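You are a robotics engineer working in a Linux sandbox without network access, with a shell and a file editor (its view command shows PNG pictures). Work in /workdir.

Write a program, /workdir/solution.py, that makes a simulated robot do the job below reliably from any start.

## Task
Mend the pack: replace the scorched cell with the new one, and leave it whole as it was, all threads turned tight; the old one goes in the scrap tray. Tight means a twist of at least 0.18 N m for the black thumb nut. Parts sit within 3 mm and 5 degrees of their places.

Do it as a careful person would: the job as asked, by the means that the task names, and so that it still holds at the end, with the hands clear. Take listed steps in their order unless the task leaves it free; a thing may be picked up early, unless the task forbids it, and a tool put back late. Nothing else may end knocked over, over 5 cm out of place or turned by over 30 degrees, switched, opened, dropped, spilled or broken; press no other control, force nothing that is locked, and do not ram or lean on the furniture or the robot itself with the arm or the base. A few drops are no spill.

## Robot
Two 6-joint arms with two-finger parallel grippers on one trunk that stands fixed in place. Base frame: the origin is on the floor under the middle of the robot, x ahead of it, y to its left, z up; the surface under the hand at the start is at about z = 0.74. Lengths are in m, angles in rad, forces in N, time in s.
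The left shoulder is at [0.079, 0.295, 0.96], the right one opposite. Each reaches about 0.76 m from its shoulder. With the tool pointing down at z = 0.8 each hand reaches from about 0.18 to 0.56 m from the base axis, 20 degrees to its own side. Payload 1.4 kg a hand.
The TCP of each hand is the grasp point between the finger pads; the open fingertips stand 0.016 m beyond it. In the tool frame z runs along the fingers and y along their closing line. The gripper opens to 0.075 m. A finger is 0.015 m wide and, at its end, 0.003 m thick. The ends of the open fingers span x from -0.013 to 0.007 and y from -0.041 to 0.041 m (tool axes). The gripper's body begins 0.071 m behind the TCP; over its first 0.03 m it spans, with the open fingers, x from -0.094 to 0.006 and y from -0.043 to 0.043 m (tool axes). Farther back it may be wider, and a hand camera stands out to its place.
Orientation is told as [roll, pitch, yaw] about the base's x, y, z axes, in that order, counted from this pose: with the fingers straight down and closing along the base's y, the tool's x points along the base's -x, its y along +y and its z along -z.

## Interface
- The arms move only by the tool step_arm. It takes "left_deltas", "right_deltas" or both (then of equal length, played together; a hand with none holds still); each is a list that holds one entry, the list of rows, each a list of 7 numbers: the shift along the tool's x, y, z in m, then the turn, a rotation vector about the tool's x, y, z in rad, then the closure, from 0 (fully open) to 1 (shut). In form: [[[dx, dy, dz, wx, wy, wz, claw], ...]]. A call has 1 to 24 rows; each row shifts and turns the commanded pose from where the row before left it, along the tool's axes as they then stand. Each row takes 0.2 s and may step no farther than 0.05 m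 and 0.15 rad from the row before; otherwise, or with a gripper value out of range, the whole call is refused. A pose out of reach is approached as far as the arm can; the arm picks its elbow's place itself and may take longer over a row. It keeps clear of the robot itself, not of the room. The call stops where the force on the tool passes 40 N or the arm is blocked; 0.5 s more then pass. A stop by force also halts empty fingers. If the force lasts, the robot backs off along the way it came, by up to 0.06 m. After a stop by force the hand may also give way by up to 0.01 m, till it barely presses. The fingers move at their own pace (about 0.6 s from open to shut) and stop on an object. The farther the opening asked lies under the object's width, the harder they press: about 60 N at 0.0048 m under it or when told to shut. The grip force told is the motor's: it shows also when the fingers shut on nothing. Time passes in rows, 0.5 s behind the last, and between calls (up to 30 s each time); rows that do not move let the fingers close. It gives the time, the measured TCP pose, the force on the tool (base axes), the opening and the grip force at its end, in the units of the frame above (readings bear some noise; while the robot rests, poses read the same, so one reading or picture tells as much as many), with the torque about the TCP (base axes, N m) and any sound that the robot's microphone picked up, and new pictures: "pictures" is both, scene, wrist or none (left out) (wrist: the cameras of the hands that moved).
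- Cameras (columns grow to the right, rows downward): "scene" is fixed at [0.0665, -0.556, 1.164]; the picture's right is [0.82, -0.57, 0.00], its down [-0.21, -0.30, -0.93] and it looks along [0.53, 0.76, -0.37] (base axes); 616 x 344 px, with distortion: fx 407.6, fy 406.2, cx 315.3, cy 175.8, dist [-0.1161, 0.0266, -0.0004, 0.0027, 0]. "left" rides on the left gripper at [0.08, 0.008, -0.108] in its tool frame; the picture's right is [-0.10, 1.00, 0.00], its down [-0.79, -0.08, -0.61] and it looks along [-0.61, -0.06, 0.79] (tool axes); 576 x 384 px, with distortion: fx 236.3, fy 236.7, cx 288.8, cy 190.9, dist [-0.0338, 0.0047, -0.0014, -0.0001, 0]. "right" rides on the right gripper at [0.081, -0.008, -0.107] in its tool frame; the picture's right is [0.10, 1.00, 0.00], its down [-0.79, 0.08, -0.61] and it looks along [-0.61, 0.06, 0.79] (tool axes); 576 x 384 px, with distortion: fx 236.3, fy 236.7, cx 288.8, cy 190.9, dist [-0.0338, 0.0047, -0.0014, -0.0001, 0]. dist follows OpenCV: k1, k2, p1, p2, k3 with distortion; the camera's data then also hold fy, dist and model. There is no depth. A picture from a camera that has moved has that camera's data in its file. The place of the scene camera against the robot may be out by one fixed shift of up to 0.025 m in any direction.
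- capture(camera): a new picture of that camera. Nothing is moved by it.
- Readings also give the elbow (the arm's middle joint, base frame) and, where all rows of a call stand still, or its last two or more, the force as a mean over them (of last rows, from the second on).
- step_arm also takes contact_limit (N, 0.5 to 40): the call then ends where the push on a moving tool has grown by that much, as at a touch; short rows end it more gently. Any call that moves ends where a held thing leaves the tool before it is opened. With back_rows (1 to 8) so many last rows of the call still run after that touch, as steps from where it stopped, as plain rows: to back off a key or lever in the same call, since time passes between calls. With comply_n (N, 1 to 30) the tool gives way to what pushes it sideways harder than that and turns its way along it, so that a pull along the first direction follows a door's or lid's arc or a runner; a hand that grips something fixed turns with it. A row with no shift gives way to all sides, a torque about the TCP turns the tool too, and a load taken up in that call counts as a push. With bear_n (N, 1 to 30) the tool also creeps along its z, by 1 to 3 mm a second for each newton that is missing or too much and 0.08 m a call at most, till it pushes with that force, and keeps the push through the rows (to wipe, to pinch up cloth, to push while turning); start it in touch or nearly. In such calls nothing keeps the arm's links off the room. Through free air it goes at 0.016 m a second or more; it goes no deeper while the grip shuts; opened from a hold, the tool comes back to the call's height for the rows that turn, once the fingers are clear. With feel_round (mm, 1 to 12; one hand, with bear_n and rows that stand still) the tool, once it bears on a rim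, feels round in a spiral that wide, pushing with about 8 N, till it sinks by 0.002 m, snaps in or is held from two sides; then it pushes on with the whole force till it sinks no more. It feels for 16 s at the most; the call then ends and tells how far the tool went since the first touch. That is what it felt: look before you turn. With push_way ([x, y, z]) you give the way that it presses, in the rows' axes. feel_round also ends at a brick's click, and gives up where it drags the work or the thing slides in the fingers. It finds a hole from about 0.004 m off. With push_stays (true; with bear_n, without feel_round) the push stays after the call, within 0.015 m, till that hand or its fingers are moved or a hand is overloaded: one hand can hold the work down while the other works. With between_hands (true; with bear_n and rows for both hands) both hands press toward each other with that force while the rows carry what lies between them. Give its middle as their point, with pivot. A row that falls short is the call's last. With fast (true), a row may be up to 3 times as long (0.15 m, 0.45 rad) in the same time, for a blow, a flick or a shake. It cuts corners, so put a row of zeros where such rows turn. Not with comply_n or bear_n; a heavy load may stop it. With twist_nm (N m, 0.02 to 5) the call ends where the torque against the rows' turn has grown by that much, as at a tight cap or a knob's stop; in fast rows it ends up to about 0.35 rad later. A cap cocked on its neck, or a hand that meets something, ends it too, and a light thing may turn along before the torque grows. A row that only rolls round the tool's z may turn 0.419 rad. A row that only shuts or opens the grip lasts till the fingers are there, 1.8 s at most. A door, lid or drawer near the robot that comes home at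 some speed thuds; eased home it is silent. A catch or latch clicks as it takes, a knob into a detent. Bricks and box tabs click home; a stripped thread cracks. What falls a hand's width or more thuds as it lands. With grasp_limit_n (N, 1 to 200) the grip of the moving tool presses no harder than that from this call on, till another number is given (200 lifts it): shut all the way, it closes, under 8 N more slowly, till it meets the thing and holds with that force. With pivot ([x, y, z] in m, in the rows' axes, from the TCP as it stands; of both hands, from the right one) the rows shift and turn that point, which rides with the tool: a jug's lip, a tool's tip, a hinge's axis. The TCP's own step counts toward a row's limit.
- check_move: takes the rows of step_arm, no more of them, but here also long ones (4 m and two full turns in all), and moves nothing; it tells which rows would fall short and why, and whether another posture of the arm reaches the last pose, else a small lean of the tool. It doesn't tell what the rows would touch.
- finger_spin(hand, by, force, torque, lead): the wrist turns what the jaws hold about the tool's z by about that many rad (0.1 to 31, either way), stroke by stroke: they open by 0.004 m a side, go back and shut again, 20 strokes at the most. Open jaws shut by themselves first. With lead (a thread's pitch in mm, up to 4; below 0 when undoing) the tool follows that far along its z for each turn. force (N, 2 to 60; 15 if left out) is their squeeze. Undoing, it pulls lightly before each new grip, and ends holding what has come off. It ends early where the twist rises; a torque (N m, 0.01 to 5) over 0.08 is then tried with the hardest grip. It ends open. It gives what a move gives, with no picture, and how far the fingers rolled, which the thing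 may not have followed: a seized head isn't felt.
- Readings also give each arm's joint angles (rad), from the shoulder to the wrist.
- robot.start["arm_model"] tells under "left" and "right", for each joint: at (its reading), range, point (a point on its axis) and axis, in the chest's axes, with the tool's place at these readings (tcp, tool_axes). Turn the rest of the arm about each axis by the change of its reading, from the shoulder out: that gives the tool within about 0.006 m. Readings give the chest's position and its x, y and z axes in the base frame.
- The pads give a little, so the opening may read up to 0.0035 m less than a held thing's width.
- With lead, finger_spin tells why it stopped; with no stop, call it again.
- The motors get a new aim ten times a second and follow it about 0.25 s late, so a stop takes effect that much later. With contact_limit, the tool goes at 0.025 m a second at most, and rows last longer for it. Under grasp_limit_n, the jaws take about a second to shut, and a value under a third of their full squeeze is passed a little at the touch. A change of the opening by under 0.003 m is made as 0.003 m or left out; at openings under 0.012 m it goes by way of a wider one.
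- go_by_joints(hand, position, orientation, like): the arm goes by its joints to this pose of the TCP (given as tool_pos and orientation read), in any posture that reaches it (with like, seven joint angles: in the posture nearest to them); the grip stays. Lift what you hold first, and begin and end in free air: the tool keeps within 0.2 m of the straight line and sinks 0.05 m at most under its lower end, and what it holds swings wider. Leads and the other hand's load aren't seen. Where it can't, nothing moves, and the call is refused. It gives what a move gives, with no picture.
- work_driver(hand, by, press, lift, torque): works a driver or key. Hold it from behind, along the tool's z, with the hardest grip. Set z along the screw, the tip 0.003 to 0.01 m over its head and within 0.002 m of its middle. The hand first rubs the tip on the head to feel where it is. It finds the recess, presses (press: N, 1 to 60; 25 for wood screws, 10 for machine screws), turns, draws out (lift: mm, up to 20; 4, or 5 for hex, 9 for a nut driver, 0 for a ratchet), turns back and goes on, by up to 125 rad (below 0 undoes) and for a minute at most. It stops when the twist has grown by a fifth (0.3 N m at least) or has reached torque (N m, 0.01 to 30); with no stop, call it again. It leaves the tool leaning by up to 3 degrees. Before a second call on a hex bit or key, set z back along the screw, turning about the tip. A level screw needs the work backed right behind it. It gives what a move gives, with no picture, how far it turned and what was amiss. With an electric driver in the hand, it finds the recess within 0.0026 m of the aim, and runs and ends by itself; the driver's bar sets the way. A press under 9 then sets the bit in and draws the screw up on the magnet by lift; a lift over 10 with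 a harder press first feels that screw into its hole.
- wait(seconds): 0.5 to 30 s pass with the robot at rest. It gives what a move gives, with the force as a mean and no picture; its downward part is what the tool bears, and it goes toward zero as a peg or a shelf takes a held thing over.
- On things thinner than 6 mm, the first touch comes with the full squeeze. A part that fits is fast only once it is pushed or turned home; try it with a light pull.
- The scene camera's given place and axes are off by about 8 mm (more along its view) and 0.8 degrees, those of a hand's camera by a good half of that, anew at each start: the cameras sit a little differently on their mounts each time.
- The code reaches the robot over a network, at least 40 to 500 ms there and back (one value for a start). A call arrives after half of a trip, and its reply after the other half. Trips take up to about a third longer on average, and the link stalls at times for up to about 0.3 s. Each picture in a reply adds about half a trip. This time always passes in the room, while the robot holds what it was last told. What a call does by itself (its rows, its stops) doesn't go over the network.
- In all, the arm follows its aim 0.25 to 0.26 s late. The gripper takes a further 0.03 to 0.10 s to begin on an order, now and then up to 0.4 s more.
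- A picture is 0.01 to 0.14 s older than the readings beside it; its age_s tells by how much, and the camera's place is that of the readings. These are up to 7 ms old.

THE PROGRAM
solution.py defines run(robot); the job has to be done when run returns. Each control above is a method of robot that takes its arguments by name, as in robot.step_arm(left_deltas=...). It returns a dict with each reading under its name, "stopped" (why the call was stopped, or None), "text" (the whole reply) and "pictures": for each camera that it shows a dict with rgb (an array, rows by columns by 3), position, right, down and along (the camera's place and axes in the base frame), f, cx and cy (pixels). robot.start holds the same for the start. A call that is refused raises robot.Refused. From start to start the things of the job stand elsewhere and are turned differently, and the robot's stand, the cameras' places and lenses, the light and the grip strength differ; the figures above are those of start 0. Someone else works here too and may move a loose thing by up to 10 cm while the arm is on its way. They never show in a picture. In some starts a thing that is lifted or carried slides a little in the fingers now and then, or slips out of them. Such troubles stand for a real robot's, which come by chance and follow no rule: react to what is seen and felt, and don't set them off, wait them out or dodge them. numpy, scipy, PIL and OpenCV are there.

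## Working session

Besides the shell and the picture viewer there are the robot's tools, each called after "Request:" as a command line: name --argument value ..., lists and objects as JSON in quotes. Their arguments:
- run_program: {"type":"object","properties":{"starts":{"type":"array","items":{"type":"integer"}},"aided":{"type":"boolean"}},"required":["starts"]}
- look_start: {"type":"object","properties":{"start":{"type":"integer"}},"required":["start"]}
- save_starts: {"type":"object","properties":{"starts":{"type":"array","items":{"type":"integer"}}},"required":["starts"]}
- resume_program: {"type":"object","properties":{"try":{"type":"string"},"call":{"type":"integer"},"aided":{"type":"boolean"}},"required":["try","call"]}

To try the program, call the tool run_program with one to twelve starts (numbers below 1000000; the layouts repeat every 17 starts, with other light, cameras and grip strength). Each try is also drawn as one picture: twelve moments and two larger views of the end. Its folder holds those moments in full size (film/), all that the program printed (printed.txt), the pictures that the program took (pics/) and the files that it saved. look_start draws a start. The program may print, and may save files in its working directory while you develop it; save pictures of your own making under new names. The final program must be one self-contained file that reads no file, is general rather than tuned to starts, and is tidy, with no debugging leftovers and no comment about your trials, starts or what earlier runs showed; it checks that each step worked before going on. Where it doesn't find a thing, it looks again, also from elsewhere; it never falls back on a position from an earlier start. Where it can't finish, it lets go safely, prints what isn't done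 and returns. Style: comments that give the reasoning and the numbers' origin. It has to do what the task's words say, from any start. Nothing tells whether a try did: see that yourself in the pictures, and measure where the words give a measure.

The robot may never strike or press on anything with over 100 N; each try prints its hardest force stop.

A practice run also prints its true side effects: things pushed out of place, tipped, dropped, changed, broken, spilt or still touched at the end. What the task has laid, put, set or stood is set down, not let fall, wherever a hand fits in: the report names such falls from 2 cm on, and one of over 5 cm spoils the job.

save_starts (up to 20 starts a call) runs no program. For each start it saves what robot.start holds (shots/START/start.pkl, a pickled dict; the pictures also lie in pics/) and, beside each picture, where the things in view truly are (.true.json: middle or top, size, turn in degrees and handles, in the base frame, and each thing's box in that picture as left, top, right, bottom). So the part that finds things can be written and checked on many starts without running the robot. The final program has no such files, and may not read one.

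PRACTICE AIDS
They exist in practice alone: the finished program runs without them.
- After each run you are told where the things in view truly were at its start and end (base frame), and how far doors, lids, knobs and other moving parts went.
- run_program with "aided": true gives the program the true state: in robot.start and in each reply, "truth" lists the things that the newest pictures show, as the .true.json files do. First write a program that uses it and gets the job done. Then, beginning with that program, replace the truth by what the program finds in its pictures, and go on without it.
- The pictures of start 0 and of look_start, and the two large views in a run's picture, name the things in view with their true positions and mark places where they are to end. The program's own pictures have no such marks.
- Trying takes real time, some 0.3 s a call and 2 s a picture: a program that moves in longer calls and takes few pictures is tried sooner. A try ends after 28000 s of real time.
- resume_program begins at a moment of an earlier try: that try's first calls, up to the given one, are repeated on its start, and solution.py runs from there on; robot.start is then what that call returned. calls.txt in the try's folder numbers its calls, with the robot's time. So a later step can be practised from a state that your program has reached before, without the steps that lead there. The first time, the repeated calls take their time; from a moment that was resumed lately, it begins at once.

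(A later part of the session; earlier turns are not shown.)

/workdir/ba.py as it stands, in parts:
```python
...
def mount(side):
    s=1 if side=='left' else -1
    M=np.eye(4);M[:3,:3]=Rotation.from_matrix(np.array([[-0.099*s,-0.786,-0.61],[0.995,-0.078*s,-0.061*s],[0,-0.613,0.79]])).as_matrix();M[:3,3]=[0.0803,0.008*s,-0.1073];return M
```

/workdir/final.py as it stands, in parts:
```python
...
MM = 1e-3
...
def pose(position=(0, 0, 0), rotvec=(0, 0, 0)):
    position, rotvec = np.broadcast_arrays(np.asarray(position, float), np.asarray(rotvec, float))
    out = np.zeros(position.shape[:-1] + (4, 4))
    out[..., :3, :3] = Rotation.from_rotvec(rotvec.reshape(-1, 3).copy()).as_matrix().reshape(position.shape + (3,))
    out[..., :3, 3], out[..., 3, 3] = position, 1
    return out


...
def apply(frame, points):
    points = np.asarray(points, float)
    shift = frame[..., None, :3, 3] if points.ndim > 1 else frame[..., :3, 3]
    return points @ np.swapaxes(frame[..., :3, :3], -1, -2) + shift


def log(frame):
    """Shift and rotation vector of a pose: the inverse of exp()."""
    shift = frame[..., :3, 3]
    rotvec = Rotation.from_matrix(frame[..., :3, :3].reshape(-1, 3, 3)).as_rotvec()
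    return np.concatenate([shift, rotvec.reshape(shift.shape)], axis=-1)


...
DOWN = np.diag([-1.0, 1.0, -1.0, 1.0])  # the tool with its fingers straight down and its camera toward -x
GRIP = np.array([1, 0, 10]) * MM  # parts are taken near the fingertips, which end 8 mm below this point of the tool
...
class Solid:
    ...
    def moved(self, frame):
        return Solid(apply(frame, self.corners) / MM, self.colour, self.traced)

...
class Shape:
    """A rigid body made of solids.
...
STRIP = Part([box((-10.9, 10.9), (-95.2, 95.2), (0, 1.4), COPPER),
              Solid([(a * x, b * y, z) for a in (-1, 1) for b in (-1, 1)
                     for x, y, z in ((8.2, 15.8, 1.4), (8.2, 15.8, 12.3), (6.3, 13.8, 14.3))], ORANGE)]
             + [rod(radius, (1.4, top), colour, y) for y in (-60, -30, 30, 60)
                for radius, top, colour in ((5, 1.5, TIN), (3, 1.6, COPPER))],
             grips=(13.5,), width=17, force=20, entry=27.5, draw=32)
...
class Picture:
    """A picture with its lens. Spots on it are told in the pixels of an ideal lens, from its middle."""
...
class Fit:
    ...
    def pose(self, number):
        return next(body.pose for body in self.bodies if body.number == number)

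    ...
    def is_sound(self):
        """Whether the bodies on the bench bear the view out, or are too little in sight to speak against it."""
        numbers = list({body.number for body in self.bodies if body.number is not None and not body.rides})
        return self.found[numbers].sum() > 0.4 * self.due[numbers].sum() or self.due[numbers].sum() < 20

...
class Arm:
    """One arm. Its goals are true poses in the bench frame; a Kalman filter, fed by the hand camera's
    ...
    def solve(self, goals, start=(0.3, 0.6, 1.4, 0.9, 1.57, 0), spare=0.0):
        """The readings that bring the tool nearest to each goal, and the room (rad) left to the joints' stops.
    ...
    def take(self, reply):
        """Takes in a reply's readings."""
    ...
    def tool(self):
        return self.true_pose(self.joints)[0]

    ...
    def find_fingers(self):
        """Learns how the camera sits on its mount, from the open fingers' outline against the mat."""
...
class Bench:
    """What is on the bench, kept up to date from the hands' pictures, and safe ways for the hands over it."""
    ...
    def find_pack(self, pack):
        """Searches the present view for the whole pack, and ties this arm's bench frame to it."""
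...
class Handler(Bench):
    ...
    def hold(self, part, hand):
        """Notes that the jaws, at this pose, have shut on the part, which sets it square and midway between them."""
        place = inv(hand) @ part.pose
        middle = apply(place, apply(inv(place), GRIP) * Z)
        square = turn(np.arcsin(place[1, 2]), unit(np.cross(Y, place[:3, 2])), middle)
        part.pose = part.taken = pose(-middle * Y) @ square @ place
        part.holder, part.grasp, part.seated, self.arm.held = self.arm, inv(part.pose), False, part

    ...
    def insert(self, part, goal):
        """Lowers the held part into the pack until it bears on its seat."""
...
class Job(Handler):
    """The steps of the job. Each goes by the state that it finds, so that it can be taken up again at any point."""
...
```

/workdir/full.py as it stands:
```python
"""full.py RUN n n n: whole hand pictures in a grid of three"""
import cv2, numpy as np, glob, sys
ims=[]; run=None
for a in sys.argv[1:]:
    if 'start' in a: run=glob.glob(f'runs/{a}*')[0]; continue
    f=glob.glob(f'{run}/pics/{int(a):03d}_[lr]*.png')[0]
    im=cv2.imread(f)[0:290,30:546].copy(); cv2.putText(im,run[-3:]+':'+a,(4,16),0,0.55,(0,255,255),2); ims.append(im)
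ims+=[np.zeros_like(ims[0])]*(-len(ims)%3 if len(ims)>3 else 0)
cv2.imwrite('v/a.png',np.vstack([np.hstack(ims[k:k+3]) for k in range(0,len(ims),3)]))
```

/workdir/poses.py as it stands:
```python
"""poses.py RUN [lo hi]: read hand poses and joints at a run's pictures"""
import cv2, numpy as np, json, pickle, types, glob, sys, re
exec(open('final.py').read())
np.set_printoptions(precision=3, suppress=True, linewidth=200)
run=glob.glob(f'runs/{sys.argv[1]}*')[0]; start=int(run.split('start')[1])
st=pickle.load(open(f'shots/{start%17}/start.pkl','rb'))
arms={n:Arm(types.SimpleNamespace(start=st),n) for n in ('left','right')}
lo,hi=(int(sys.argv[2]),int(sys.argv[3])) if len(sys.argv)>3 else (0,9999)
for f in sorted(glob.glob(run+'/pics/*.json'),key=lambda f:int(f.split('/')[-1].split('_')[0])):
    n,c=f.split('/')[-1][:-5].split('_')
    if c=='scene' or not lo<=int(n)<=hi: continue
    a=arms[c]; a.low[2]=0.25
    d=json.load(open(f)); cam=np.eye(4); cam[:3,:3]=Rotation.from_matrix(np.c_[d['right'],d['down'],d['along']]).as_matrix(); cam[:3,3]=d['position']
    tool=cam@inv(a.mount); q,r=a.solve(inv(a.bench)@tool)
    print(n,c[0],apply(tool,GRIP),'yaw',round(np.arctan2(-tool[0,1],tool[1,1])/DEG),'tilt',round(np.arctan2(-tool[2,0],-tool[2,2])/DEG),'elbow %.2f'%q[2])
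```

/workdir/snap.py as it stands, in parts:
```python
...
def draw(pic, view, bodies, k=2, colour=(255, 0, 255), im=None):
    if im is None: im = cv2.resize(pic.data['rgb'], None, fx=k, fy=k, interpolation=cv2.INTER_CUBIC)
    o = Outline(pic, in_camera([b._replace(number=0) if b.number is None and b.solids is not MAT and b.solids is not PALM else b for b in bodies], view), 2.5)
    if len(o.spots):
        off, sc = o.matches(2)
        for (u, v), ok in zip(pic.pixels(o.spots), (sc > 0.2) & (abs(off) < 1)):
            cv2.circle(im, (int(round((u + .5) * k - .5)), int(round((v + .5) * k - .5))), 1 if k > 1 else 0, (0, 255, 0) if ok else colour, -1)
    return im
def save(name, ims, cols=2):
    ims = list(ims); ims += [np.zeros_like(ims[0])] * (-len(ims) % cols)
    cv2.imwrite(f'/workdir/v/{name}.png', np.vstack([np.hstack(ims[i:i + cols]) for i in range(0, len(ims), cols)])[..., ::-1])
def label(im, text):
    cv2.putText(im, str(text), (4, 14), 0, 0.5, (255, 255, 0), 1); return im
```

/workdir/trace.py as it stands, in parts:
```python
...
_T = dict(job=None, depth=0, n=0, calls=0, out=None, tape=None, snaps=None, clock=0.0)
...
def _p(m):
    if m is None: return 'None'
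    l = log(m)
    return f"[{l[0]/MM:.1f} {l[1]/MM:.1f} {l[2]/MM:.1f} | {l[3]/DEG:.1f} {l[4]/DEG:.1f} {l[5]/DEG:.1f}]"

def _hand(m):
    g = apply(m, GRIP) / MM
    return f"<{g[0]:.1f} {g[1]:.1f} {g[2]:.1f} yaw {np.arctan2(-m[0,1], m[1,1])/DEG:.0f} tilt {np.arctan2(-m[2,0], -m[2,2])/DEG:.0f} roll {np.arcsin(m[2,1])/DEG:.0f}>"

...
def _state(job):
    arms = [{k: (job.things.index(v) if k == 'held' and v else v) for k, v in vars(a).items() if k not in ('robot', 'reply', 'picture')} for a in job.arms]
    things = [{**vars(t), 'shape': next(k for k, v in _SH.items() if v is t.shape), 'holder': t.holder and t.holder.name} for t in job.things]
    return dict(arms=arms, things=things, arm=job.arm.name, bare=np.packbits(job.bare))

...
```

```bash
cd /workdir && export OMP_NUM_THREADS=1 OPENBLAS_NUM_THREADS=1 && python3 poses.py 041_start251 0 602 | sed 's/  */ /g; s/yaw //; s/tilt //; s/elbow //; s/0\././g' | awk '{printf "%s| ", $0; if (NR%5==0) print ""}'
```

```text
000 l [.244 .48 .978] 1 0 1.73| 000 r [ .311 -.121 .977] 0 0 1.48| 004 l [.261 .14 1.02 ] -10 25 1.85| 007 l [.411 .148 .937] 2 3 1.21| 008 l [.411 .148 .937] 2 3 1.21| 
010 l [.411 .13 .933] 1 4 1.19| 013 l [.475 .002 .918] -13 26 .98| 016 l [.526 .194 .908] -82 19 .89| 018 l [.469 .267 .913] 30 12 1.28| 024 r [.389 .112 .926] 2 14 .54| 
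025 r [.389 .112 .926] 2 14 .53| 028 r [.398 .082 .932] 0 12 .66| 030 r [.447 .194 .926] 18 41 .55| 033 r [.52 .013 .921] 83 28 .57| 036 r [ .473 -.061 .926] -30 16 .94| 
040 l [.538 .188 .856] 55 36 1.00| 043 l [.543 .189 .843] -10 30 1.56| 045 l [.542 .187 .851] -79 31 .99| 049 l [.541 .188 .844] -79 31 1.00| 079 l [.54 .189 .842] -79 31 1.01| 
108 l [.54 .189 .844] -79 31 1.00| 141 l [.539 .189 .846] -79 31 1.00| 163 l [.54 .191 .846] -78 31 1.00| 171 l [.541 .19 .846] -79 31 .99| 180 l [.542 .191 .856] 56 35 .97| 
182 l [.544 .191 .862] 56 35 .94| 184 l [.438 .244 .814] -3 27 2.12| 186 l [.439 .243 .771] -3 28 2.19| 195 l [.441 .243 .738] -3 28 2.20| 198 l [.549 .019 .869] 26 45 .71| 
200 l [.546 .019 .856] -25 40 1.40| 202 l [.547 .02 .862] -78 40 .89| 205 l [.545 .018 .84 ] -78 40 .96| 226 l [.545 .019 .837] -78 41 .97| 246 l [.545 .019 .839] -78 40 .96| 
275 l [.546 .018 .84 ] -78 41 .96| 295 l [.546 .018 .841] -78 40 .95| 319 l [.545 .018 .842] -78 40 .93| 325 l [.545 .018 .842] -78 41 .93| 330 l [.547 .02 .854] 25 45 .81| 
334 l [.546 .019 .842] -78 41 .94| 340 l [.547 .02 .852] 25 44 .79| 342 l [.547 .02 .858] 25 44 .77| 344 l [ .449 -.046 .817] -4 42 1.51| 346 l [ .447 -.048 .827] -4 31 1.28| 
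348 l [ .445 -.046 .778] -4 31 1.36| 356 l [ .448 -.048 .748] -4 31 1.38| 359 l [ .446 -.049 .82 ] 2 24 .94| 361 l [ .444 -.048 .779] 2 24 1.03| 363 l [ .444 -.048 .75 ] 2 24 1.05| 
368 l [ .443 -.05 .759] 1 23 1.03| 370 l [ .447 -.046 .818] -28 21 1.09| 372 l [ .448 -.048 .777] -28 21 1.16| 382 l [ .446 -.047 .742] -29 21 1.19| 386 l [.542 .102 .846] -89 36 .69| 
388 l [.545 .103 .845] -90 36 .64| 390 l [.546 .104 .817] -90 36 .73| 399 l [.543 .103 .846] -89 36 .61| 402 l [.36 .109 .814] -89 36 2.04| 404 l [.36 .107 .772] -89 36 2.10| 
413 l [.362 .106 .74 ] -89 37 2.12| 417 l [.541 .102 .85 ] -89 37 .74| 419 l [.545 .103 .854] -89 37 .69| 422 l [.544 .103 .825] -89 37 .82| 431 l [.544 .103 .849] -89 36 .69| 
433 l [.441 .099 .817] -89 36 1.60| 435 l [.438 .096 .774] -90 36 1.66| 444 l [.441 .095 .74 ] -90 36 1.69| 447 l [.483 .107 .881] 1 22 1.34| 451 l [.542 .077 .824] -73 25 .84| 
453 l [.544 .075 .823] -73 25 .82| 455 l [.544 .074 .795] -74 25 .89| 469 l [.544 .075 .856] -73 25 .67| 475 l [.471 .011 .882] -39 11 .56| 479 r [ .388 -.038 .832] -7 46 2.10| 
482 r [ .429 -.038 .831] -28 35 1.65| 484 r [ .426 -.037 .785] -28 35 1.71| 487 r [ .43 -.036 .755] -29 35 1.72| 493 r [ .431 -.04 .767] -29 35 1.71| 496 r [ .36 -.089 .829] -60 32 1.76| 
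498 r [ .358 -.088 .784] -60 32 1.82| 506 r [ .359 -.089 .752] -60 32 1.85| 510 r [ .358 -.088 .827] 120 45 1.80| 512 r [ .356 -.085 .782] 121 45 1.86| 514 r [ .355 -.085 .755] 121 45 1.89| 
522 r [ .358 -.084 .768] 121 45 1.87| 525 r [ .54 -.173 .865] -89 -44 1.15| 527 r [ .537 -.17 .826] -90 -45 1.20| 542 r [ .537 -.17 .789] -90 -44 1.22| 546 l [.477 .299 .817] 13 25 1.87| 
548 l [.48 .3 .808] 13 25 1.88| 550 l [.479 .301 .779] 13 25 1.92| 556 l [.482 .301 .792] 14 26 1.90| 558 l [.5 .079 .86 ] -72 24 1.15| 560 l [.542 .075 .868] -73 24 .61| 
572 l [.544 .075 .831] -73 25 .79| 597 l [.543 .072 .794] -73 25 .89| 599 l [.543 .075 .784] -73 25 .92| 602 l [.443 .096 .813] -89 35 1.60| 
```

```bash
cd /workdir && cat > t42.py <<'E'
"""replays the left hand's pictures of 041_start251"""
from snap import *
from snap import _p,_T,_hand
import re
run='runs/041_start251'
start=pickle.load(open('shots/251/start.pkl','rb'))
job=Job(types.SimpleNamespace(start=start)); _T['job']=job
arm=job.arm; mount0=arm.mount.copy(); nominal=Arm(types.SimpleNamespace(start=start),'left'); nominal.low[2]=0.25
arm.play=lambda *a,**k: None
def load(n,width):
    d=json.load(open(f'{run}/pics/{n:03d}_left.json')); d['rgb']=cv2.imread(f'{run}/pics/{n:03d}_left.png')[...,::-1].copy()
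    pic=Picture(d); tool=pic.read@inv(mount0); q=nominal.solve(inv(nominal.bench)@tool)[0]
    arm.take({'left_orientation':Rotation.from_matrix((tool@inv(DOWN))[:3,:3]).as_euler('xyz'),'left_tool_pos':tool[:3,3],'left_grip_width':width*MM,'left_force':[0,0,0],'left_torque':[0,0,0],'left_joint angles':np.insert(q,2,0)})
    arm.picture=lambda: pic
    return pic
fits=[]; f0=Bench.fit
def keep(self,*a,**k):
    fits.append(f0(self,*a,**k)); return fits[-1]
Bench.fit=keep
def look(n,width,*a):
    pic=load(n,width); del fits[:]; before=arm.tool; job.look(*a); f=fits[-1]
    print(n,_hand(arm.tool),'elb %.2f'%arm.joints[2],' '.join(f'{a:.0f}/{b}' for a,b in zip(f.found,f.due)),'sound' if f.is_sound() else 'UNSOUND',len(fits),'moved',_p(pose(apply(arm.tool,GRIP)-apply(before,GRIP),log(arm.tool@inv(before))[3:])), 'keys %s'%(apply(arm.tool@arm.held.pose,STRIP.keys)/MM).ravel() if arm.held else '')
    return pic,f
pack=Shape([solid.moved(t.pose) for t in job.things if t.seated for solid in t.shape.solids])
load(4,75); print(job.find_pack(pack)); load(7,75); print(arm.find_fingers()); load(8,75); print(job.find_pack(pack))
for n in (10,13,16,18,40,43,45): look(n,75)
for n in (49,79,108,141,163): look(n,48)
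def away(t): t.seated=False; t.missing=True
away(job.nuts[0])
for n in (198,200,202,205,226,246,275,295,319): look(n,48)
away(job.nuts[1])
for n in (386,388,390): look(n,68)
away(job.cover); job.cover.pose=pose((-0.18,0,0)); job.cover.missing=False; job.cover.floor=0
for n in (413,417,419,422): look(n,68 if n==413 else 37)
s=job.strip; s.seated=False; s.pose=pose((-0.1,0,0)); s.floor=0
for n in (444,447,451,453,455,546,548,550,599): look(n,46)
for n in (602,604,606): look(n,37,s,3,3); print(_p(s.pose))
job.hold(s,arm.tool)
pickle.dump(_state(job) if 0 else None,open('/dev/null','wb'))
ims=[]
for n in (611,613,615,622,633,635,647,649,659,661,678,680,690,692,705,707,717,719,746,748):
    pic,f=look(n,16)
    if n in (613,615,622,633,661,717,719,746): ims.append(label(cv2.getRectSubPix(draw(pic,f.view,f.bodies,2),(520,520),(560,260)),n))
save('a',ims,4)
E
export OMP_NUM_THREADS=1 OPENBLAS_NUM_THREADS=1; time python3 t42.py 2>&1 | sed 's/  */ /g; s/\[ /[/g'
```

```text
True
True
True
10 <-131.7 22.3 195.6 yaw -0 tilt 8 roll -2> elb 1.19 147/163 130/179 77/99 sound 1 moved [1.3 1.7 -0.5 | -0.1 0.0 0.2] 
13 <-71.4 -107.9 185.9 yaw -15 tilt 29 roll 0> elb 0.99 249/276 83/100 135/224 sound 1 moved [1.6 1.9 -2.7 | 0.5 0.5 -0.3] 
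16 <-15.0 90.6 174.8 yaw -83 tilt 23 roll 5> elb 0.88 87/104 176/179 91/109 sound 1 moved [-3.6 -0.6 -0.5 | 0.1 -0.4 0.2] 
18 <-72.3 164.2 177.8 yaw 29 tilt 15 roll -0> elb 1.28 243/274 146/209 179/197 sound 1 moved [-2.1 -3.7 -0.3 | -0.0 0.1 -0.3] 
40 <-7.6 81.2 118.1 yaw 54 tilt 34 roll 0> elb 1.01 164/176 67/68 121/241 sound 1 moved [-2.7 -1.3 -0.1 | -0.1 0.1 -0.1] 
43 <-0.6 85.4 115.9 yaw -12 tilt 35 roll 0> elb 1.56 355/413 279/290 157/244 sound 1 moved [-0.6 -0.8 -0.0 | 0.0 0.2 0.1] 
45 <0.8 84.8 119.3 yaw -80 tilt 35 roll 0> elb 0.98 102/127 185/196 91/106 sound 1 moved [-0.8 -1.0 0.1 | -0.1 -0.0 -0.1] 
49 <0.7 85.5 112.0 yaw -80 tilt 35 roll 0> elb 0.99 114/134 199/213 84/88 sound 1 moved [-0.0 -0.0 0.1 | -0.0 -0.0 0.0] 
79 <-0.5 87.1 110.1 yaw -80 tilt 35 roll 0> elb 1.00 107/138 197/215 79/84 sound 1 moved [0.1 0.1 -0.3 | -0.1 -0.0 -0.1] 
108 <-0.1 86.5 112.0 yaw -80 tilt 35 roll 0> elb 0.99 70/137 203/214 79/84 sound 1 moved [0.1 -0.2 0.1 | -0.0 -0.0 -0.1] 
141 <-1.1 86.7 113.9 yaw -80 tilt 35 roll 0> elb 0.99 62/128 201/216 78/91 sound 1 moved [-0.1 -0.0 -0.1 | -0.0 0.0 -0.0] 
163 <-0.8 88.3 113.8 yaw -80 tilt 35 roll -0> elb 0.99 70/138 201/215 77/85 sound 1 moved [-0.1 -0.0 -0.1 | 0.0 0.0 -0.0] 
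198 <1.5 -87.4 132.7 yaw 25 tilt 45 roll -0> elb 0.72 237/291 80/93 183/250 sound 1 moved [-0.1 1.8 -0.6 | -0.1 0.1 0.2] 
200 <-0.8 -88.0 130.4 yaw -27 tilt 45 roll 1> elb 1.40 110/120 37/37 133/226 sound 1 moved [0.3 0.0 -0.4 | 0.1 -0.0 -0.0] 
202 <1.6 -85.0 134.0 yaw -80 tilt 45 roll 0> elb 0.88 50/67 21/21 119/146 sound 1 moved [-0.4 0.2 0.2 | 0.0 0.0 -0.0] 
205 <1.6 -85.4 112.3 yaw -80 tilt 45 roll 0> elb 0.95 54/64 30/30 143/180 sound 1 moved [1.5 1.8 0.4 | 0.0 -0.1 0.2] 
226 <0.6 -85.0 109.9 yaw -80 tilt 45 roll -0> elb 0.96 28/63 33/33 159/187 sound 1 moved [-0.9 -0.3 -0.2 | 0.1 0.1 -0.0] 
246 <0.4 -85.1 111.9 yaw -80 tilt 45 roll 0> elb 0.95 10/63 32/32 154/181 sound 1 moved [-0.6 -0.4 0.2 | -0.0 0.1 -0.1] 
275 <1.0 -86.4 113.0 yaw -80 tilt 45 roll 0> elb 0.95 15/62 31/31 150/182 sound 1 moved [-0.1 0.2 0.0 | 0.0 0.0 0.0] 
295 <0.7 -86.9 113.6 yaw -80 tilt 45 roll 0> elb 0.94 20/65 31/31 147/178 sound 1 moved [-0.3 -0.2 0.2 | -0.0 0.0 -0.0] 
319 <-0.3 -86.5 114.9 yaw -80 tilt 45 roll -0> elb 0.92 12/64 30/30 145/177 sound 1 moved [-0.1 0.2 -0.0 | 0.0 0.0 0.0] 
386 <-2.6 -2.1 113.3 yaw -90 tilt 40 roll -1> elb 0.68 4/42 0/0 183/198 sound 1 moved [-2.2 -0.1 -1.0 | 0.1 0.5 0.1] 
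388 <-0.1 -1.8 112.3 yaw -91 tilt 40 roll -1> elb 0.62 2/48 0/0 187/203 sound 1 moved [-1.7 -0.8 -0.7 | 0.1 0.3 -0.0] 
390 <2.1 0.5 85.4 yaw -90 tilt 40 roll -1> elb 0.72 29/53 0/0 218/227 sound 1 moved [-0.7 1.6 0.5 | 0.0 0.2 0.2] 
413 <-179.5 -1.2 11.0 yaw -90 tilt 41 roll -0> elb 2.12 76/115 170/186 sound 1 moved [1.0 1.6 0.9 | 0.0 -0.2 0.3] 
417 <-2.9 -0.1 117.6 yaw -90 tilt 40 roll -0> elb 0.73 256/363 158/188 sound 1 moved [-0.8 0.8 -1.1 | 0.0 0.2 -0.0] 
419 <0.4 0.3 121.0 yaw -90 tilt 40 roll 0> elb 0.67 255/361 155/186 sound 1 moved [-1.3 -0.1 -0.6 | 0.0 0.3 -0.0] 
422 <1.6 0.6 93.6 yaw -90 tilt 40 roll 1> elb 0.81 278/398 151/187 sound 1 moved [1.0 1.0 0.4 | -0.0 -0.2 0.1] 
444 <-98.9 -10.0 9.8 yaw -91 tilt 40 roll 0> elb 1.68 158/273 93/100 sound 1 moved [1.9 1.3 0.4 | 0.1 -0.3 0.1] 
447 <-59.8 -0.6 148.8 yaw -0 tilt 25 roll -1> elb 1.35 437/552 268/309 sound 1 moved [0.9 0.9 -0.4 | 0.1 -0.1 0.1] 
451 <-1.3 -28.8 92.2 yaw -75 tilt 30 roll 0> elb 0.83 330/537 170/193 sound 1 moved [0.0 0.4 0.5 | 0.1 -0.1 -0.1] 
453 <0.4 -29.4 91.4 yaw -75 tilt 30 roll 0> elb 0.81 354/539 179/198 sound 1 moved [0.2 0.5 0.3 | 0.1 -0.0 0.0] 
455 <1.4 -29.8 63.1 yaw -75 tilt 30 roll 0> elb 0.88 407/689 171/182 sound 1 moved [0.5 1.0 0.5 | 0.0 -0.1 0.0] 
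546 <-62.8 199.4 87.5 yaw 11 tilt 29 roll 0> elb 1.87 310/400 204/225 sound 1 moved [-0.6 -0.7 -0.6 | -0.1 0.1 -0.1] 
548 <-59.9 199.4 79.2 yaw 11 tilt 30 roll -0> elb 1.88 313/395 188/217 sound 1 moved [-0.2 -1.3 -0.1 | -0.0 0.0 -0.2] 
550 <-60.5 200.2 49.4 yaw 11 tilt 30 roll 0> elb 1.92 252/399 165/199 sound 1 moved [-0.4 -0.2 -0.1 | -0.0 0.0 -0.0] 
599 <0.5 -28.6 53.0 yaw -74 tilt 30 roll 0> elb 0.91 392/802 168/192 sound 1 moved [0.8 2.1 0.7 | 0.1 -0.1 0.1] 
602 <-98.3 -10.1 82.5 yaw -91 tilt 39 roll 0> elb 1.60 385/544 130/145 122/161 sound 1 moved [0.3 -0.7 -0.1 | 0.0 -0.2 -0.2] 
[-99.9 -11.2 -0.3 | 0.1 -0.1 -0.2]
604 <-98.2 -10.4 42.7 yaw -90 tilt 39 roll 0> elb 1.66 253/460 215/233 170/198 sound 1 moved [0.3 -0.1 0.3 | -0.1 -0.0 0.0] 
[-100.1 -10.9 -0.0 | 0.0 -0.3 -0.2]
606 <-98.9 -10.0 16.4 yaw -90 tilt 39 roll 1> elb 1.68 178/326 201/249 140/151 sound 1 moved [0.1 -0.1 0.5 | 0.0 -0.1 -0.0] 
[-100.6 -11.0 -0.0 | 0.0 -0.1 -0.6]
611 <-99.2 -10.2 24.8 yaw -91 tilt 40 roll -0> elb 1.66 207/343 182/214 149/171 sound 1 moved [-0.3 0.4 -0.3 | 0.0 0.1 0.1] keys [-99. 75.4 11.8 -99.5 -98.6 8.1]
613 <-43.9 2.5 121.0 yaw -91 tilt 40 roll -0> elb 1.15 339/475 170/215 12/12 sound 1 moved [0.5 -0.5 -0.1 | 0.1 -0.3 -0.2] keys [-44. 88. 108.3 -43.8 -85.9 103.8]
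615 <-2.0 1.4 126.6 yaw -91 tilt 40 roll -1> elb 0.48 1/82 138/200 3/60 UNSOUND 3 moved [0.0 0.0 0.0 | -0.0 0.0 -0.0] keys [-1.5 87.4 114.6 -3.6 -86.5 108. ]
622 <-3.7 -0.9 122.7 yaw -91 tilt 40 roll -1> elb 0.60 62/113 149/211 59/60 sound 3 moved [-3.3 -1.5 -1.7 | 0.1 0.8 0.0] keys [-3.7 84.3 108.9 -3.6 -89.7 109.4]
633 <-0.7 0.8 117.8 yaw -91 tilt 41 roll -0> elb 0.63 45/48 148/209 60/61 sound 1 moved [0.3 0.5 0.1 | 0.0 0.0 0.1] keys [-0.1 86.5 104.6 -0.8 -87.5 104.7]
635 <-3.0 1.7 122.6 yaw -90 tilt 40 roll -1> elb 0.61 66/116 147/207 59/61 sound 1 moved [-1.7 -0.4 -0.7 | 0.1 0.4 0.0] keys [-3.6 86.8 108.8 -2.3 -87.2 109.7]
647 <-2.1 1.5 117.6 yaw -91 tilt 40 roll -1> elb 0.64 54/86 165/201 61/62 sound 1 moved [0.2 0.2 0.2 | 0.0 -0.0 0.1] keys [-1.8 87. 104.6 -2.3 -87. 104.4]
649 <-3.3 1.0 119.6 yaw -91 tilt 40 roll -1> elb 0.57 64/128 142/209 59/62 sound 1 moved [-2.6 -0.3 -1.7 | 0.1 0.7 0.0] keys [-3.5 86.2 106.8 -3.2 -87.8 105.6]
659 <-1.2 0.2 117.5 yaw -90 tilt 41 roll -1> elb 0.61 49/61 135/183 62/64 sound 1 moved [0.4 0.4 0.2 | 0.0 -0.1 0.1] keys [-1. 86.1 105.3 -1.5 -87.9 102.6]
661 <-2.2 0.7 121.4 yaw -90 tilt 40 roll -2> elb 0.54 4/105 140/207 0/61 UNSOUND 3 moved [0.0 0.0 0.0 | 0.0 -0.0 -0.0] keys [-2.6 85.5 108. -2.1 -88.5 108.4]
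678 <-1.8 0.5 117.3 yaw -90 tilt 41 roll -1> elb 0.60 53/95 157/203 61/62 sound 1 moved [-1.3 -0.2 -0.7 | 0.1 0.4 0.1] keys [-2.2 86. 104.6 -1.6 -88. 104.2]
680 <-1.7 2.0 122.4 yaw -90 tilt 41 roll -1> elb 0.62 51/61 136/185 60/62 sound 2 moved [-0.8 0.1 -0.6 | 0.1 0.2 0.1] keys [-1.6 87.7 110.1 -1.5 -86.3 109.3]
690 <-0.2 -0.8 117.5 yaw -90 tilt 42 roll -0> elb 0.67 44/46 156/228 61/63 sound 1 moved [0.7 0.6 0.2 | 0.0 -0.1 0.1] keys [-0.3 85.1 105. 0.2 -88.9 105.3]
692 <-1.3 -0.3 120.0 yaw -90 tilt 42 roll -1> elb 0.64 47/63 141/193 58/60 sound 1 moved [-1.9 -1.1 -0.9 | 0.0 0.4 -0.1] keys [-1.9 86. 107.3 -0.4 -88. 108.3]
705 <-2.0 0.8 117.1 yaw -91 tilt 42 roll -1> elb 0.68 50/65 162/209 66/71 sound 2 moved [0.6 0.3 0.7 | -0.0 -0.1 0.1] keys [-1.8 87.7 105.6 -1.6 -86.3 104.9]
707 <-1.9 0.2 119.7 yaw -90 tilt 41 roll -1> elb 0.64 53/65 158/209 64/69 sound 1 moved [-1.4 -0.2 -1.0 | 0.1 0.4 0.1] keys [-2.3 87.2 109.5 -0.8 -86.8 106.2]
717 <-0.6 -1.1 117.3 yaw -90 tilt 42 roll -1> elb 0.67 44/46 170/226 65/70 sound 1 moved [0.5 0.4 0.1 | 0.0 -0.1 0.1] keys [-1. 85.8 105.9 0.6 -88.2 105.2]
719 <-3.8 0.3 118.3 yaw -90 tilt 42 roll -2> elb 0.62 74/131 165/219 61/63 sound 1 moved [-2.0 -0.6 -1.2 | 0.1 0.5 0.0] keys [-4.3 86.9 106.9 -2.9 -87. 106.1]
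746 <-13.0 0.2 88.9 yaw -91 tilt 42 roll -2> elb 0.85 138/239 150/189 64/64 sound 1 moved [1.2 0.8 0.8 | -0.1 -0.2 0.1] keys [-13.4 87.1 77.4 -12.6 -86.9 76.9]
748 <-7.4 0.5 85.2 yaw -91 tilt 42 roll -1> elb 0.84 202/294 67/195 68/99 sound 3 moved [0.1 1.1 0.1 | 0.0 0.1 0.2] keys [-7. 87.4 74. -7.4 -86.6 73.1]
real	0m28.609s
user	0m27.989s
sys	0m0.499s
```

```bash
cd /workdir && export OMP_NUM_THREADS=1 OPENBLAS_NUM_THREADS=1 && python3 full.py 041_start251 455 469 475 479 482 493; sed -n '440,470p' runs/041_start251/calls.txt | tr '\n' ' '; cat t41.py; sed -n 1,200p fake.py | cut -c1-220
```

```text
440 1087.6 s step_arm 441 1088.7 s step_arm 442 1090.0 s step_arm 443 1090.9 s step_arm 444 1104.3 s step_arm 445 1105.2 s step_arm 446 1107.0 s step_arm 447 1107.9 s step_arm 448 1109.3 s step_arm 449 1110.2 s step_arm 450 1111.2 s step_arm 451 1112.1 s step_arm 452 1113.0 s step_arm 453 1114.0 s step_arm 454 1115.0 s step_arm 455 1115.9 s step_arm 456 1125.9 s step_arm 457 1127.8 s step_arm 458 1128.7 s step_arm 459 1129.6 s step_arm 460 1131.2 s step_arm 461 1132.1 s step_arm 462 1133.5 s step_arm 463 1134.4 s step_arm 464 1135.6 s step_arm 465 1136.6 s step_arm 466 1137.5 s step_arm 467 1138.4 s step_arm 468 1140.3 s step_arm 469 1141.4 s step_arm 470 1142.5 s step_arm """How often is there no grasp for a part that has been moved by up to 10 cm?"""
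from snap import *
from snap import _T,_p
rng=np.random.default_rng(int(sys.argv[1])); N=int(sys.argv[2]); names=sys.argv[3].split(',')
for run in sys.argv[4:]:
    run=glob.glob(f'runs/{run}*')[0]
    S=[{k:v for k,v in s.items() if k!='picture'} for s in loadall(f'{run}/snaps.pkl')]
    for name in names:
        def state(s): return next(t for t in s['state']['things'] if t['name'].startswith(name))
        c=[s for s in S if 'pick' in s['chain'] and not state(s)['seated'] and not state(s)['holder'] and not state(s)['missing'] and (name=='new' or state(s)['pose'][2,3]<0.01)
           and norm(apply(inv(state(s)['pose']),(lambda j:apply(j.arm.tool,GRIP))(restore(run,s)[0]))[:2])<0.02]
        s=c[0]; res=[]
        while len(res)<N:
            job,_=restore(run,s); part=next(t for t in job.things if t.name.startswith(name)); part.clearance=WIDE
            r,a=rng.uniform(0.03,0.1),rng.uniform(0,TURN)
            new=pose((r*np.cos(a),r*np.sin(a),0))@part.pose
            if job.relief(part).within(0.01)[Relief.cells(apply(new,part.shape.points))].max()>0: continue
            if apply(job.arm.bench@new,part.shape.points)[:,0].min()<0.25: continue
            part.pose=new
            if part.shape is NUT:
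                stud=part.seat[:3,3]; goals=Goals((up(NUT_FREE-NUT_SEAT)@part.seat)[None],0,(LIFT[:, None] @ turn(np.array([0, -45, -90]) * DEG, Z, stud)).reshape(-1, 4, 4))
            else: goals=Goals(part.seat[None],0,up([0,part.shape.draw]))
            def boom(*a,**k): raise Mishap('x')
            job.travel=boom
            try: job.choose_grasp(part,goals); res.append(('Wn' if part.shape is not STRIP_BY_ENDS else 'Ee')[part.clearance!=WIDE])
            except Mishap: res.append('-'); print('   none at',_p(new),'base',apply(job.arm.bench,part.middle)[:2]*1000)
        print(run[-3:],name,''.join(res),flush=True)
"""Kinematic stand-in for the robot, with pictures ray-cast from the program's own shapes."""
import pickle, json, sys, os, time, numpy as np
src = open('/workdir/final.py').read() + open('/workdir/trace.py').read()
exec(compile(src, '/workdir/solution.py', 'exec'))
def truth(start):
    out = {}
    for c in ('scene', 'left', 'right'):
        for t in json.load(open(f'/workdir/shots/{start}/pics/000_{c}.true.json'))['things']:
            out.setdefault(t['name'], t)
    return out
NEW = {0:(.076,.211),1:(-.04,.166),2:(.089,.087),3:(.059,.187),4:(-.095,.208),5:(.095,.09),6:(-.022,.173),7:(-.118,.002),8:(-.094,.313),9:(.077,.164),10:(.091,-.05),11:(.077,.2),12:(.087,.176),13:(-.059,.2),14:(-.114,.05
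class Fake:
    class Refused(Exception): pass
    def __init__(self, start, seed=0, leaflet=None, slip=0.0, mover=0.0):
        self.rng = np.random.default_rng(seed); self.slip, self.mover = slip, mover
        self.start = pickle.load(open(f'/workdir/shots/{start}/start.pkl', 'rb'))
        for p in self.start['pictures'].values(): p['dist'] = np.zeros(5)
        t = truth(start); b = t['five-cell pack base']
        self.bench = pose(b['centre'][:2] + [0.74], np.radians(b['yaw'] + 90) * Z)
        w = self.w = Bench(self)
        w.cells[1].shape = SCORCHED_CELL; w.cells[1].name = 'old'
        w.tray.pose = pose((0, -0.27, 0)); w.scenery[1].pose = pose((0, 0.24, 0))
        w.scenery[0].pose = leaflet if leaflet is not None else pose((0.17, 0, 0))
        c = pose(NEW[start % 17] + (0,))
        if start % 17 in (5, 16):
            c = c @ turn(np.radians({5: 91, 16: 41}[start % 17])) @ up(0.013) @ turn(np.pi / 2, X) @ up(-0.0325)
        w.new_cell.pose = c
        for a in w.arms:
            a.bench = self.bench
            a.error = self.rng.standard_normal(30) * ERROR_SIZE * 0.6; a.error[FRAME] = 0; a.error[PLAY] = 0
            a.truemount = a.mount @ exp(self.rng.standard_normal(6) * np.r_[[0.002] * 3, [0.003] * 3])
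        for n in w.nuts: n.thread = True
        self.clock, self.torque, self.events = 0.0, 0.0, []
    def ik(self, a, goal, q):
        for _ in range(12):
            tool, p, ax = a.chain(q)
            J = a.jacobian(tool, p, ax); e = log(inv(tool) @ goal)
            if np.abs(e).max() < 1e-6: break
            q = np.clip(q + np.linalg.solve(J.T @ J + 1e-6 * np.eye(6), J.T @ e), a.low - np.eye(6)[2] * .3 - 0.05, a.high + 0.05)
        return q
    def support(self, t, place):
        """least height of the lowest point"""
        pts = apply(place, t.shape.sparse); low = pts[:, 2].min(); mid = apply(place, t.shape.middle)
        if abs(mid[0]) < 0.03 and abs(mid[1]) < 0.11 and place[2, 2] > 0.9:
            seat = t.seat if t.seat is not None else self.w.cells[1].seat
            if t.shape is NUT: seat = pose((0, np.sign(mid[1]) * 0.087, NUT_FREE))
            off = norm((apply(place, t.shape.keys) - apply(seat, t.shape.keys))[:, :2], axis=1).max()
            s = seat[2, 3] + (t.shape.entry if off > 1.5 * MM and low > seat[2, 3] + t.shape.entry - 1.5 * MM and not getattr(t, 'inside', False) else 0)
            t.inside = s == seat[2, 3] and low < s + t.shape.entry - 0.5 * MM
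            return s - low, seat
        q = apply(inv(self.w.tray.pose), mid)
        return (0.004 if abs(q[0]) < .05 and abs(q[1]) < .07 else 0) - low, None
    def release(self, a, t):
        gap, seat = self.support(t, t.pose)
        if gap < -0.004: self.events.append(f'{t.name} fell {-gap * 1000:.0f}')
        if seat is not None and t.inside or t.shape is NUT and seat is not None and gap > -0.001:
            t.pose = seat if t.shape is not NUT else pose(seat[:3, 3]); t.thread = t.shape is NUT
        elif seat is not None:
            t.pose = t.shape.laid(pose((-0.07, 0, 0)) @ t.pose, 0)
        else:
            t.pose = t.shape.laid(t.pose, apply(t.pose, t.shape.sparse)[:, 2].min() + gap)
        a.held = None
    def step_arm(self, left_deltas=None, right_deltas=None, pictures=None, twist_nm=None, grasp_limit_n=None, **k):
        a = self.w.arms[0 if left_deltas else 1]
        rows = np.array((left_deltas or right_deltas)[0]); stopped = None
        assert len(rows) <= 24 and norm(rows[:, :3], axis=1).max() <= 0.05 and norm(rows[:, 3:6], axis=1).max() <= 0.15, rows
        self.clock += 0.2 * len(rows) + 0.75
        relief = Relief([t for t in self.w.things if t is not a.held])
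        for row in rows:
            before = a.tool
            a.aim = a.aim @ exp(row[:6])
            a.joints = self.ik(a, a.aim, a.joints)
            want = (1 - row[6]) * OPEN
            t = a.held
            if t is not None and want > t.shape.width:
                if not getattr(t, 'thread', False): self.release(a, t)
                a.held = t = None
            if t is None:
                near = sorted([t for t in self.w.things if isinstance(t.shape, Part) and norm((q := apply(inv(t.pose) @ a.tool, GRIP))[:2]) < 0.008 and 0 < q[2] < t.shape.grip + 0.008], key=lambda t: -t.shape.width)
                if near and want < near[0].shape.width <= a.width + 1e-6:
                    t = a.held = near[0]; a.width = t.shape.width
                    rel = inv(a.tool) @ t.pose
                    m = apply(rel, apply(inv(rel), GRIP) * Z); t.rel = pose(-m * Y) @ turn(np.arcsin(rel[1, 2]), unit(np.cross(Y, rel[:3, 2])), m) @ rel; t.inside = t.pose[2, 3] > 0.01; t.over = 0
                else: a.width = want
            self.torque = 0
            if t is not None and getattr(t, 'thread', False):
                t.over += log(a.tool @ inv(before))[5]
                h = t.pose[2, 3] + t.over / TURN * PITCH
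                t.pose[2, 3] = max(h, NUT_SEAT); t.over = min(h - NUT_SEAT, 0) / PITCH * TURN
                self.torque = min(-t.over * 0.6, 0.56); t.tight = self.torque
                if twist_nm and self.torque > twist_nm: stopped = 'twist'; break
                if h > NUT_FREE: t.thread = False; t.inside = True
            elif t is not None:
                gap = self.support(t, a.tool @ t.rel)[0]
                if gap > 0: a.joints = self.ik(a, up(gap) @ a.aim, a.joints)
                t.pose = a.tool @ t.rel
                if gap < -0.03 and self.rng.random() < self.slip:
                    if self.rng.random() < 0.5:
                        t.rel = pose((self.rng.normal() * 0.002, 0, 0.002)) @ turn(self.rng.normal() * 0.08, Y, GRIP) @ t.rel; self.events.append(f'{t.name} slid')
                    else:
                        self.events.append(f'{t.name} slipped'); self.release(a, t); a.width = 0
                        if t.shape.is_round: t.pose = t.shape.laid(pose(t.pose[:3, 3]) @ turn(self.rng.random() * 6) @ turn(self.rng.choice([1.5, 3.1]) if t.shape is NUT else 1.5, X), 0)
                        stopped = 'the held thing left the tool'; break
            if a.held is None and abs(row[:3]).max() > 0.02 and self.rng.random() < self.mover:
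                loose = [t for t in self.w.things if isinstance(t.shape, Part) and t.pose[2, 3] < 0.02 and abs(t.pose[0, 3]) > 0.03 and apply(a.tool, GRIP)[2] > 0.09]
                if loose:
                    t = loose[self.rng.integers(len(loose))]
                    new = pose(np.r_[self.rng.uniform(-0.07, 0.07, 2), 0]) @ t.pose
                    if Relief([o for o in self.w.things if o is not t]).gap(new[None], t.shape.sparse, 0.015)[0] > -0.001:
                        t.pose = new; self.events.append(f'{t.name} moved')
            others = Relief([t for t in self.w.things if t is not a.held]) if False else relief
            g = min(others.gap(a.tool[None], BODY_POINTS, 0.001)[0], 1)
            if g < 0: self.events.append(f'body hit {g * 1000:.0f} at {_hand(a.tool)}')
        if stopped: a.aim = a.chain(a.joints)[0]
        r = dict(stopped=stopped, text='', clock=self.clock, pictures={})
        for b in self.w.arms:
            read = b.chain(b.joints)[0]; n = b.name
            r.update({n + '_tool_pos': read[:3, 3], n + '_orientation': Rotation.from_matrix((read @ DOWN)[:3, :3]).as_euler('xyz'), n + '_grip_width': b.width,
                      n + '_joint angles': np.insert(b.joints, 2, 0).round(3), n + '_force': [0., 0., 0.], n + '_torque': [0, 0, round(self.torque, 2)]})
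        if pictures: r['pictures'][a.name] = self.render(a)
        return r
    def render(self, a):
        d = dict(self.start['pictures'][a.name])
        u, v = np.meshgrid(np.arange(576), np.arange(384))
        rays = np.stack([(u - d['cx']) / d['f'], (v - d['cy']) / d['fy'], np.ones(u.shape)], -1).reshape(-1, 3)
        frame = inv(a.truemount)
        bodies = [Body(t.shape.solids, t.pose, False, None) for t in self.w.things] + [Body(MAT, pose(), False, None)]
        bodies += [Body(FINGERS[s], frame @ pose(s * a.width / 2 * Y), True, None) for s in (-1, 1)] + [Body(PALM, frame, True, None)]
        rgb = first_hits(in_camera(bodies, inv(a.tool @ a.truemount)), rays)[1].reshape(384, 576, 3)
        rgb[rgb < 0] = 50
        rgb = cv2.GaussianBlur((rgb / 128) ** 1.9, (0, 0), 0.8) ** (1 / 1.9) * 128 + self.rng.normal(0, 2, rgb.shape)
        cam = a.chain(a.joints)[0] @ a.mount
        d.update(rgb=np.clip(rgb, 0, 255).astype(np.uint8), position=cam[:3, 3], right=cam[:3, 0], down=cam[:3, 1], along=cam[:3, 2])
        return d
if __name__ == '__main__':
    start = int(sys.argv[1]); opts = eval('dict(' + ' '.join(sys.argv[2:]) + ')')
    leaflets = pickle.load(open('/workdir/leaflets.pkl', 'rb')) if os.path.exists('/workdir/leaflets.pkl') else {}
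    os.makedirs(f'/workdir/fk/{start}', exist_ok=True); os.chdir(f'/workdir/fk/{start}')
    f = Fake(start, leaflet=leaflets.get(start % 17), **opts); t0 = time.time()
    run(f)
    print('start', start, 'clock', round(f.clock), 'real', round(time.time() - t0), 'pictures', _T['n'], f.events[:12])
    print([(t.name, _p(t.pose), round(getattr(t, 'tight', 0), 2)) for t in f.w.things if t.shape is NUT or t.name in ('old', 'new cell', 'cover', 'contact strip')])
```

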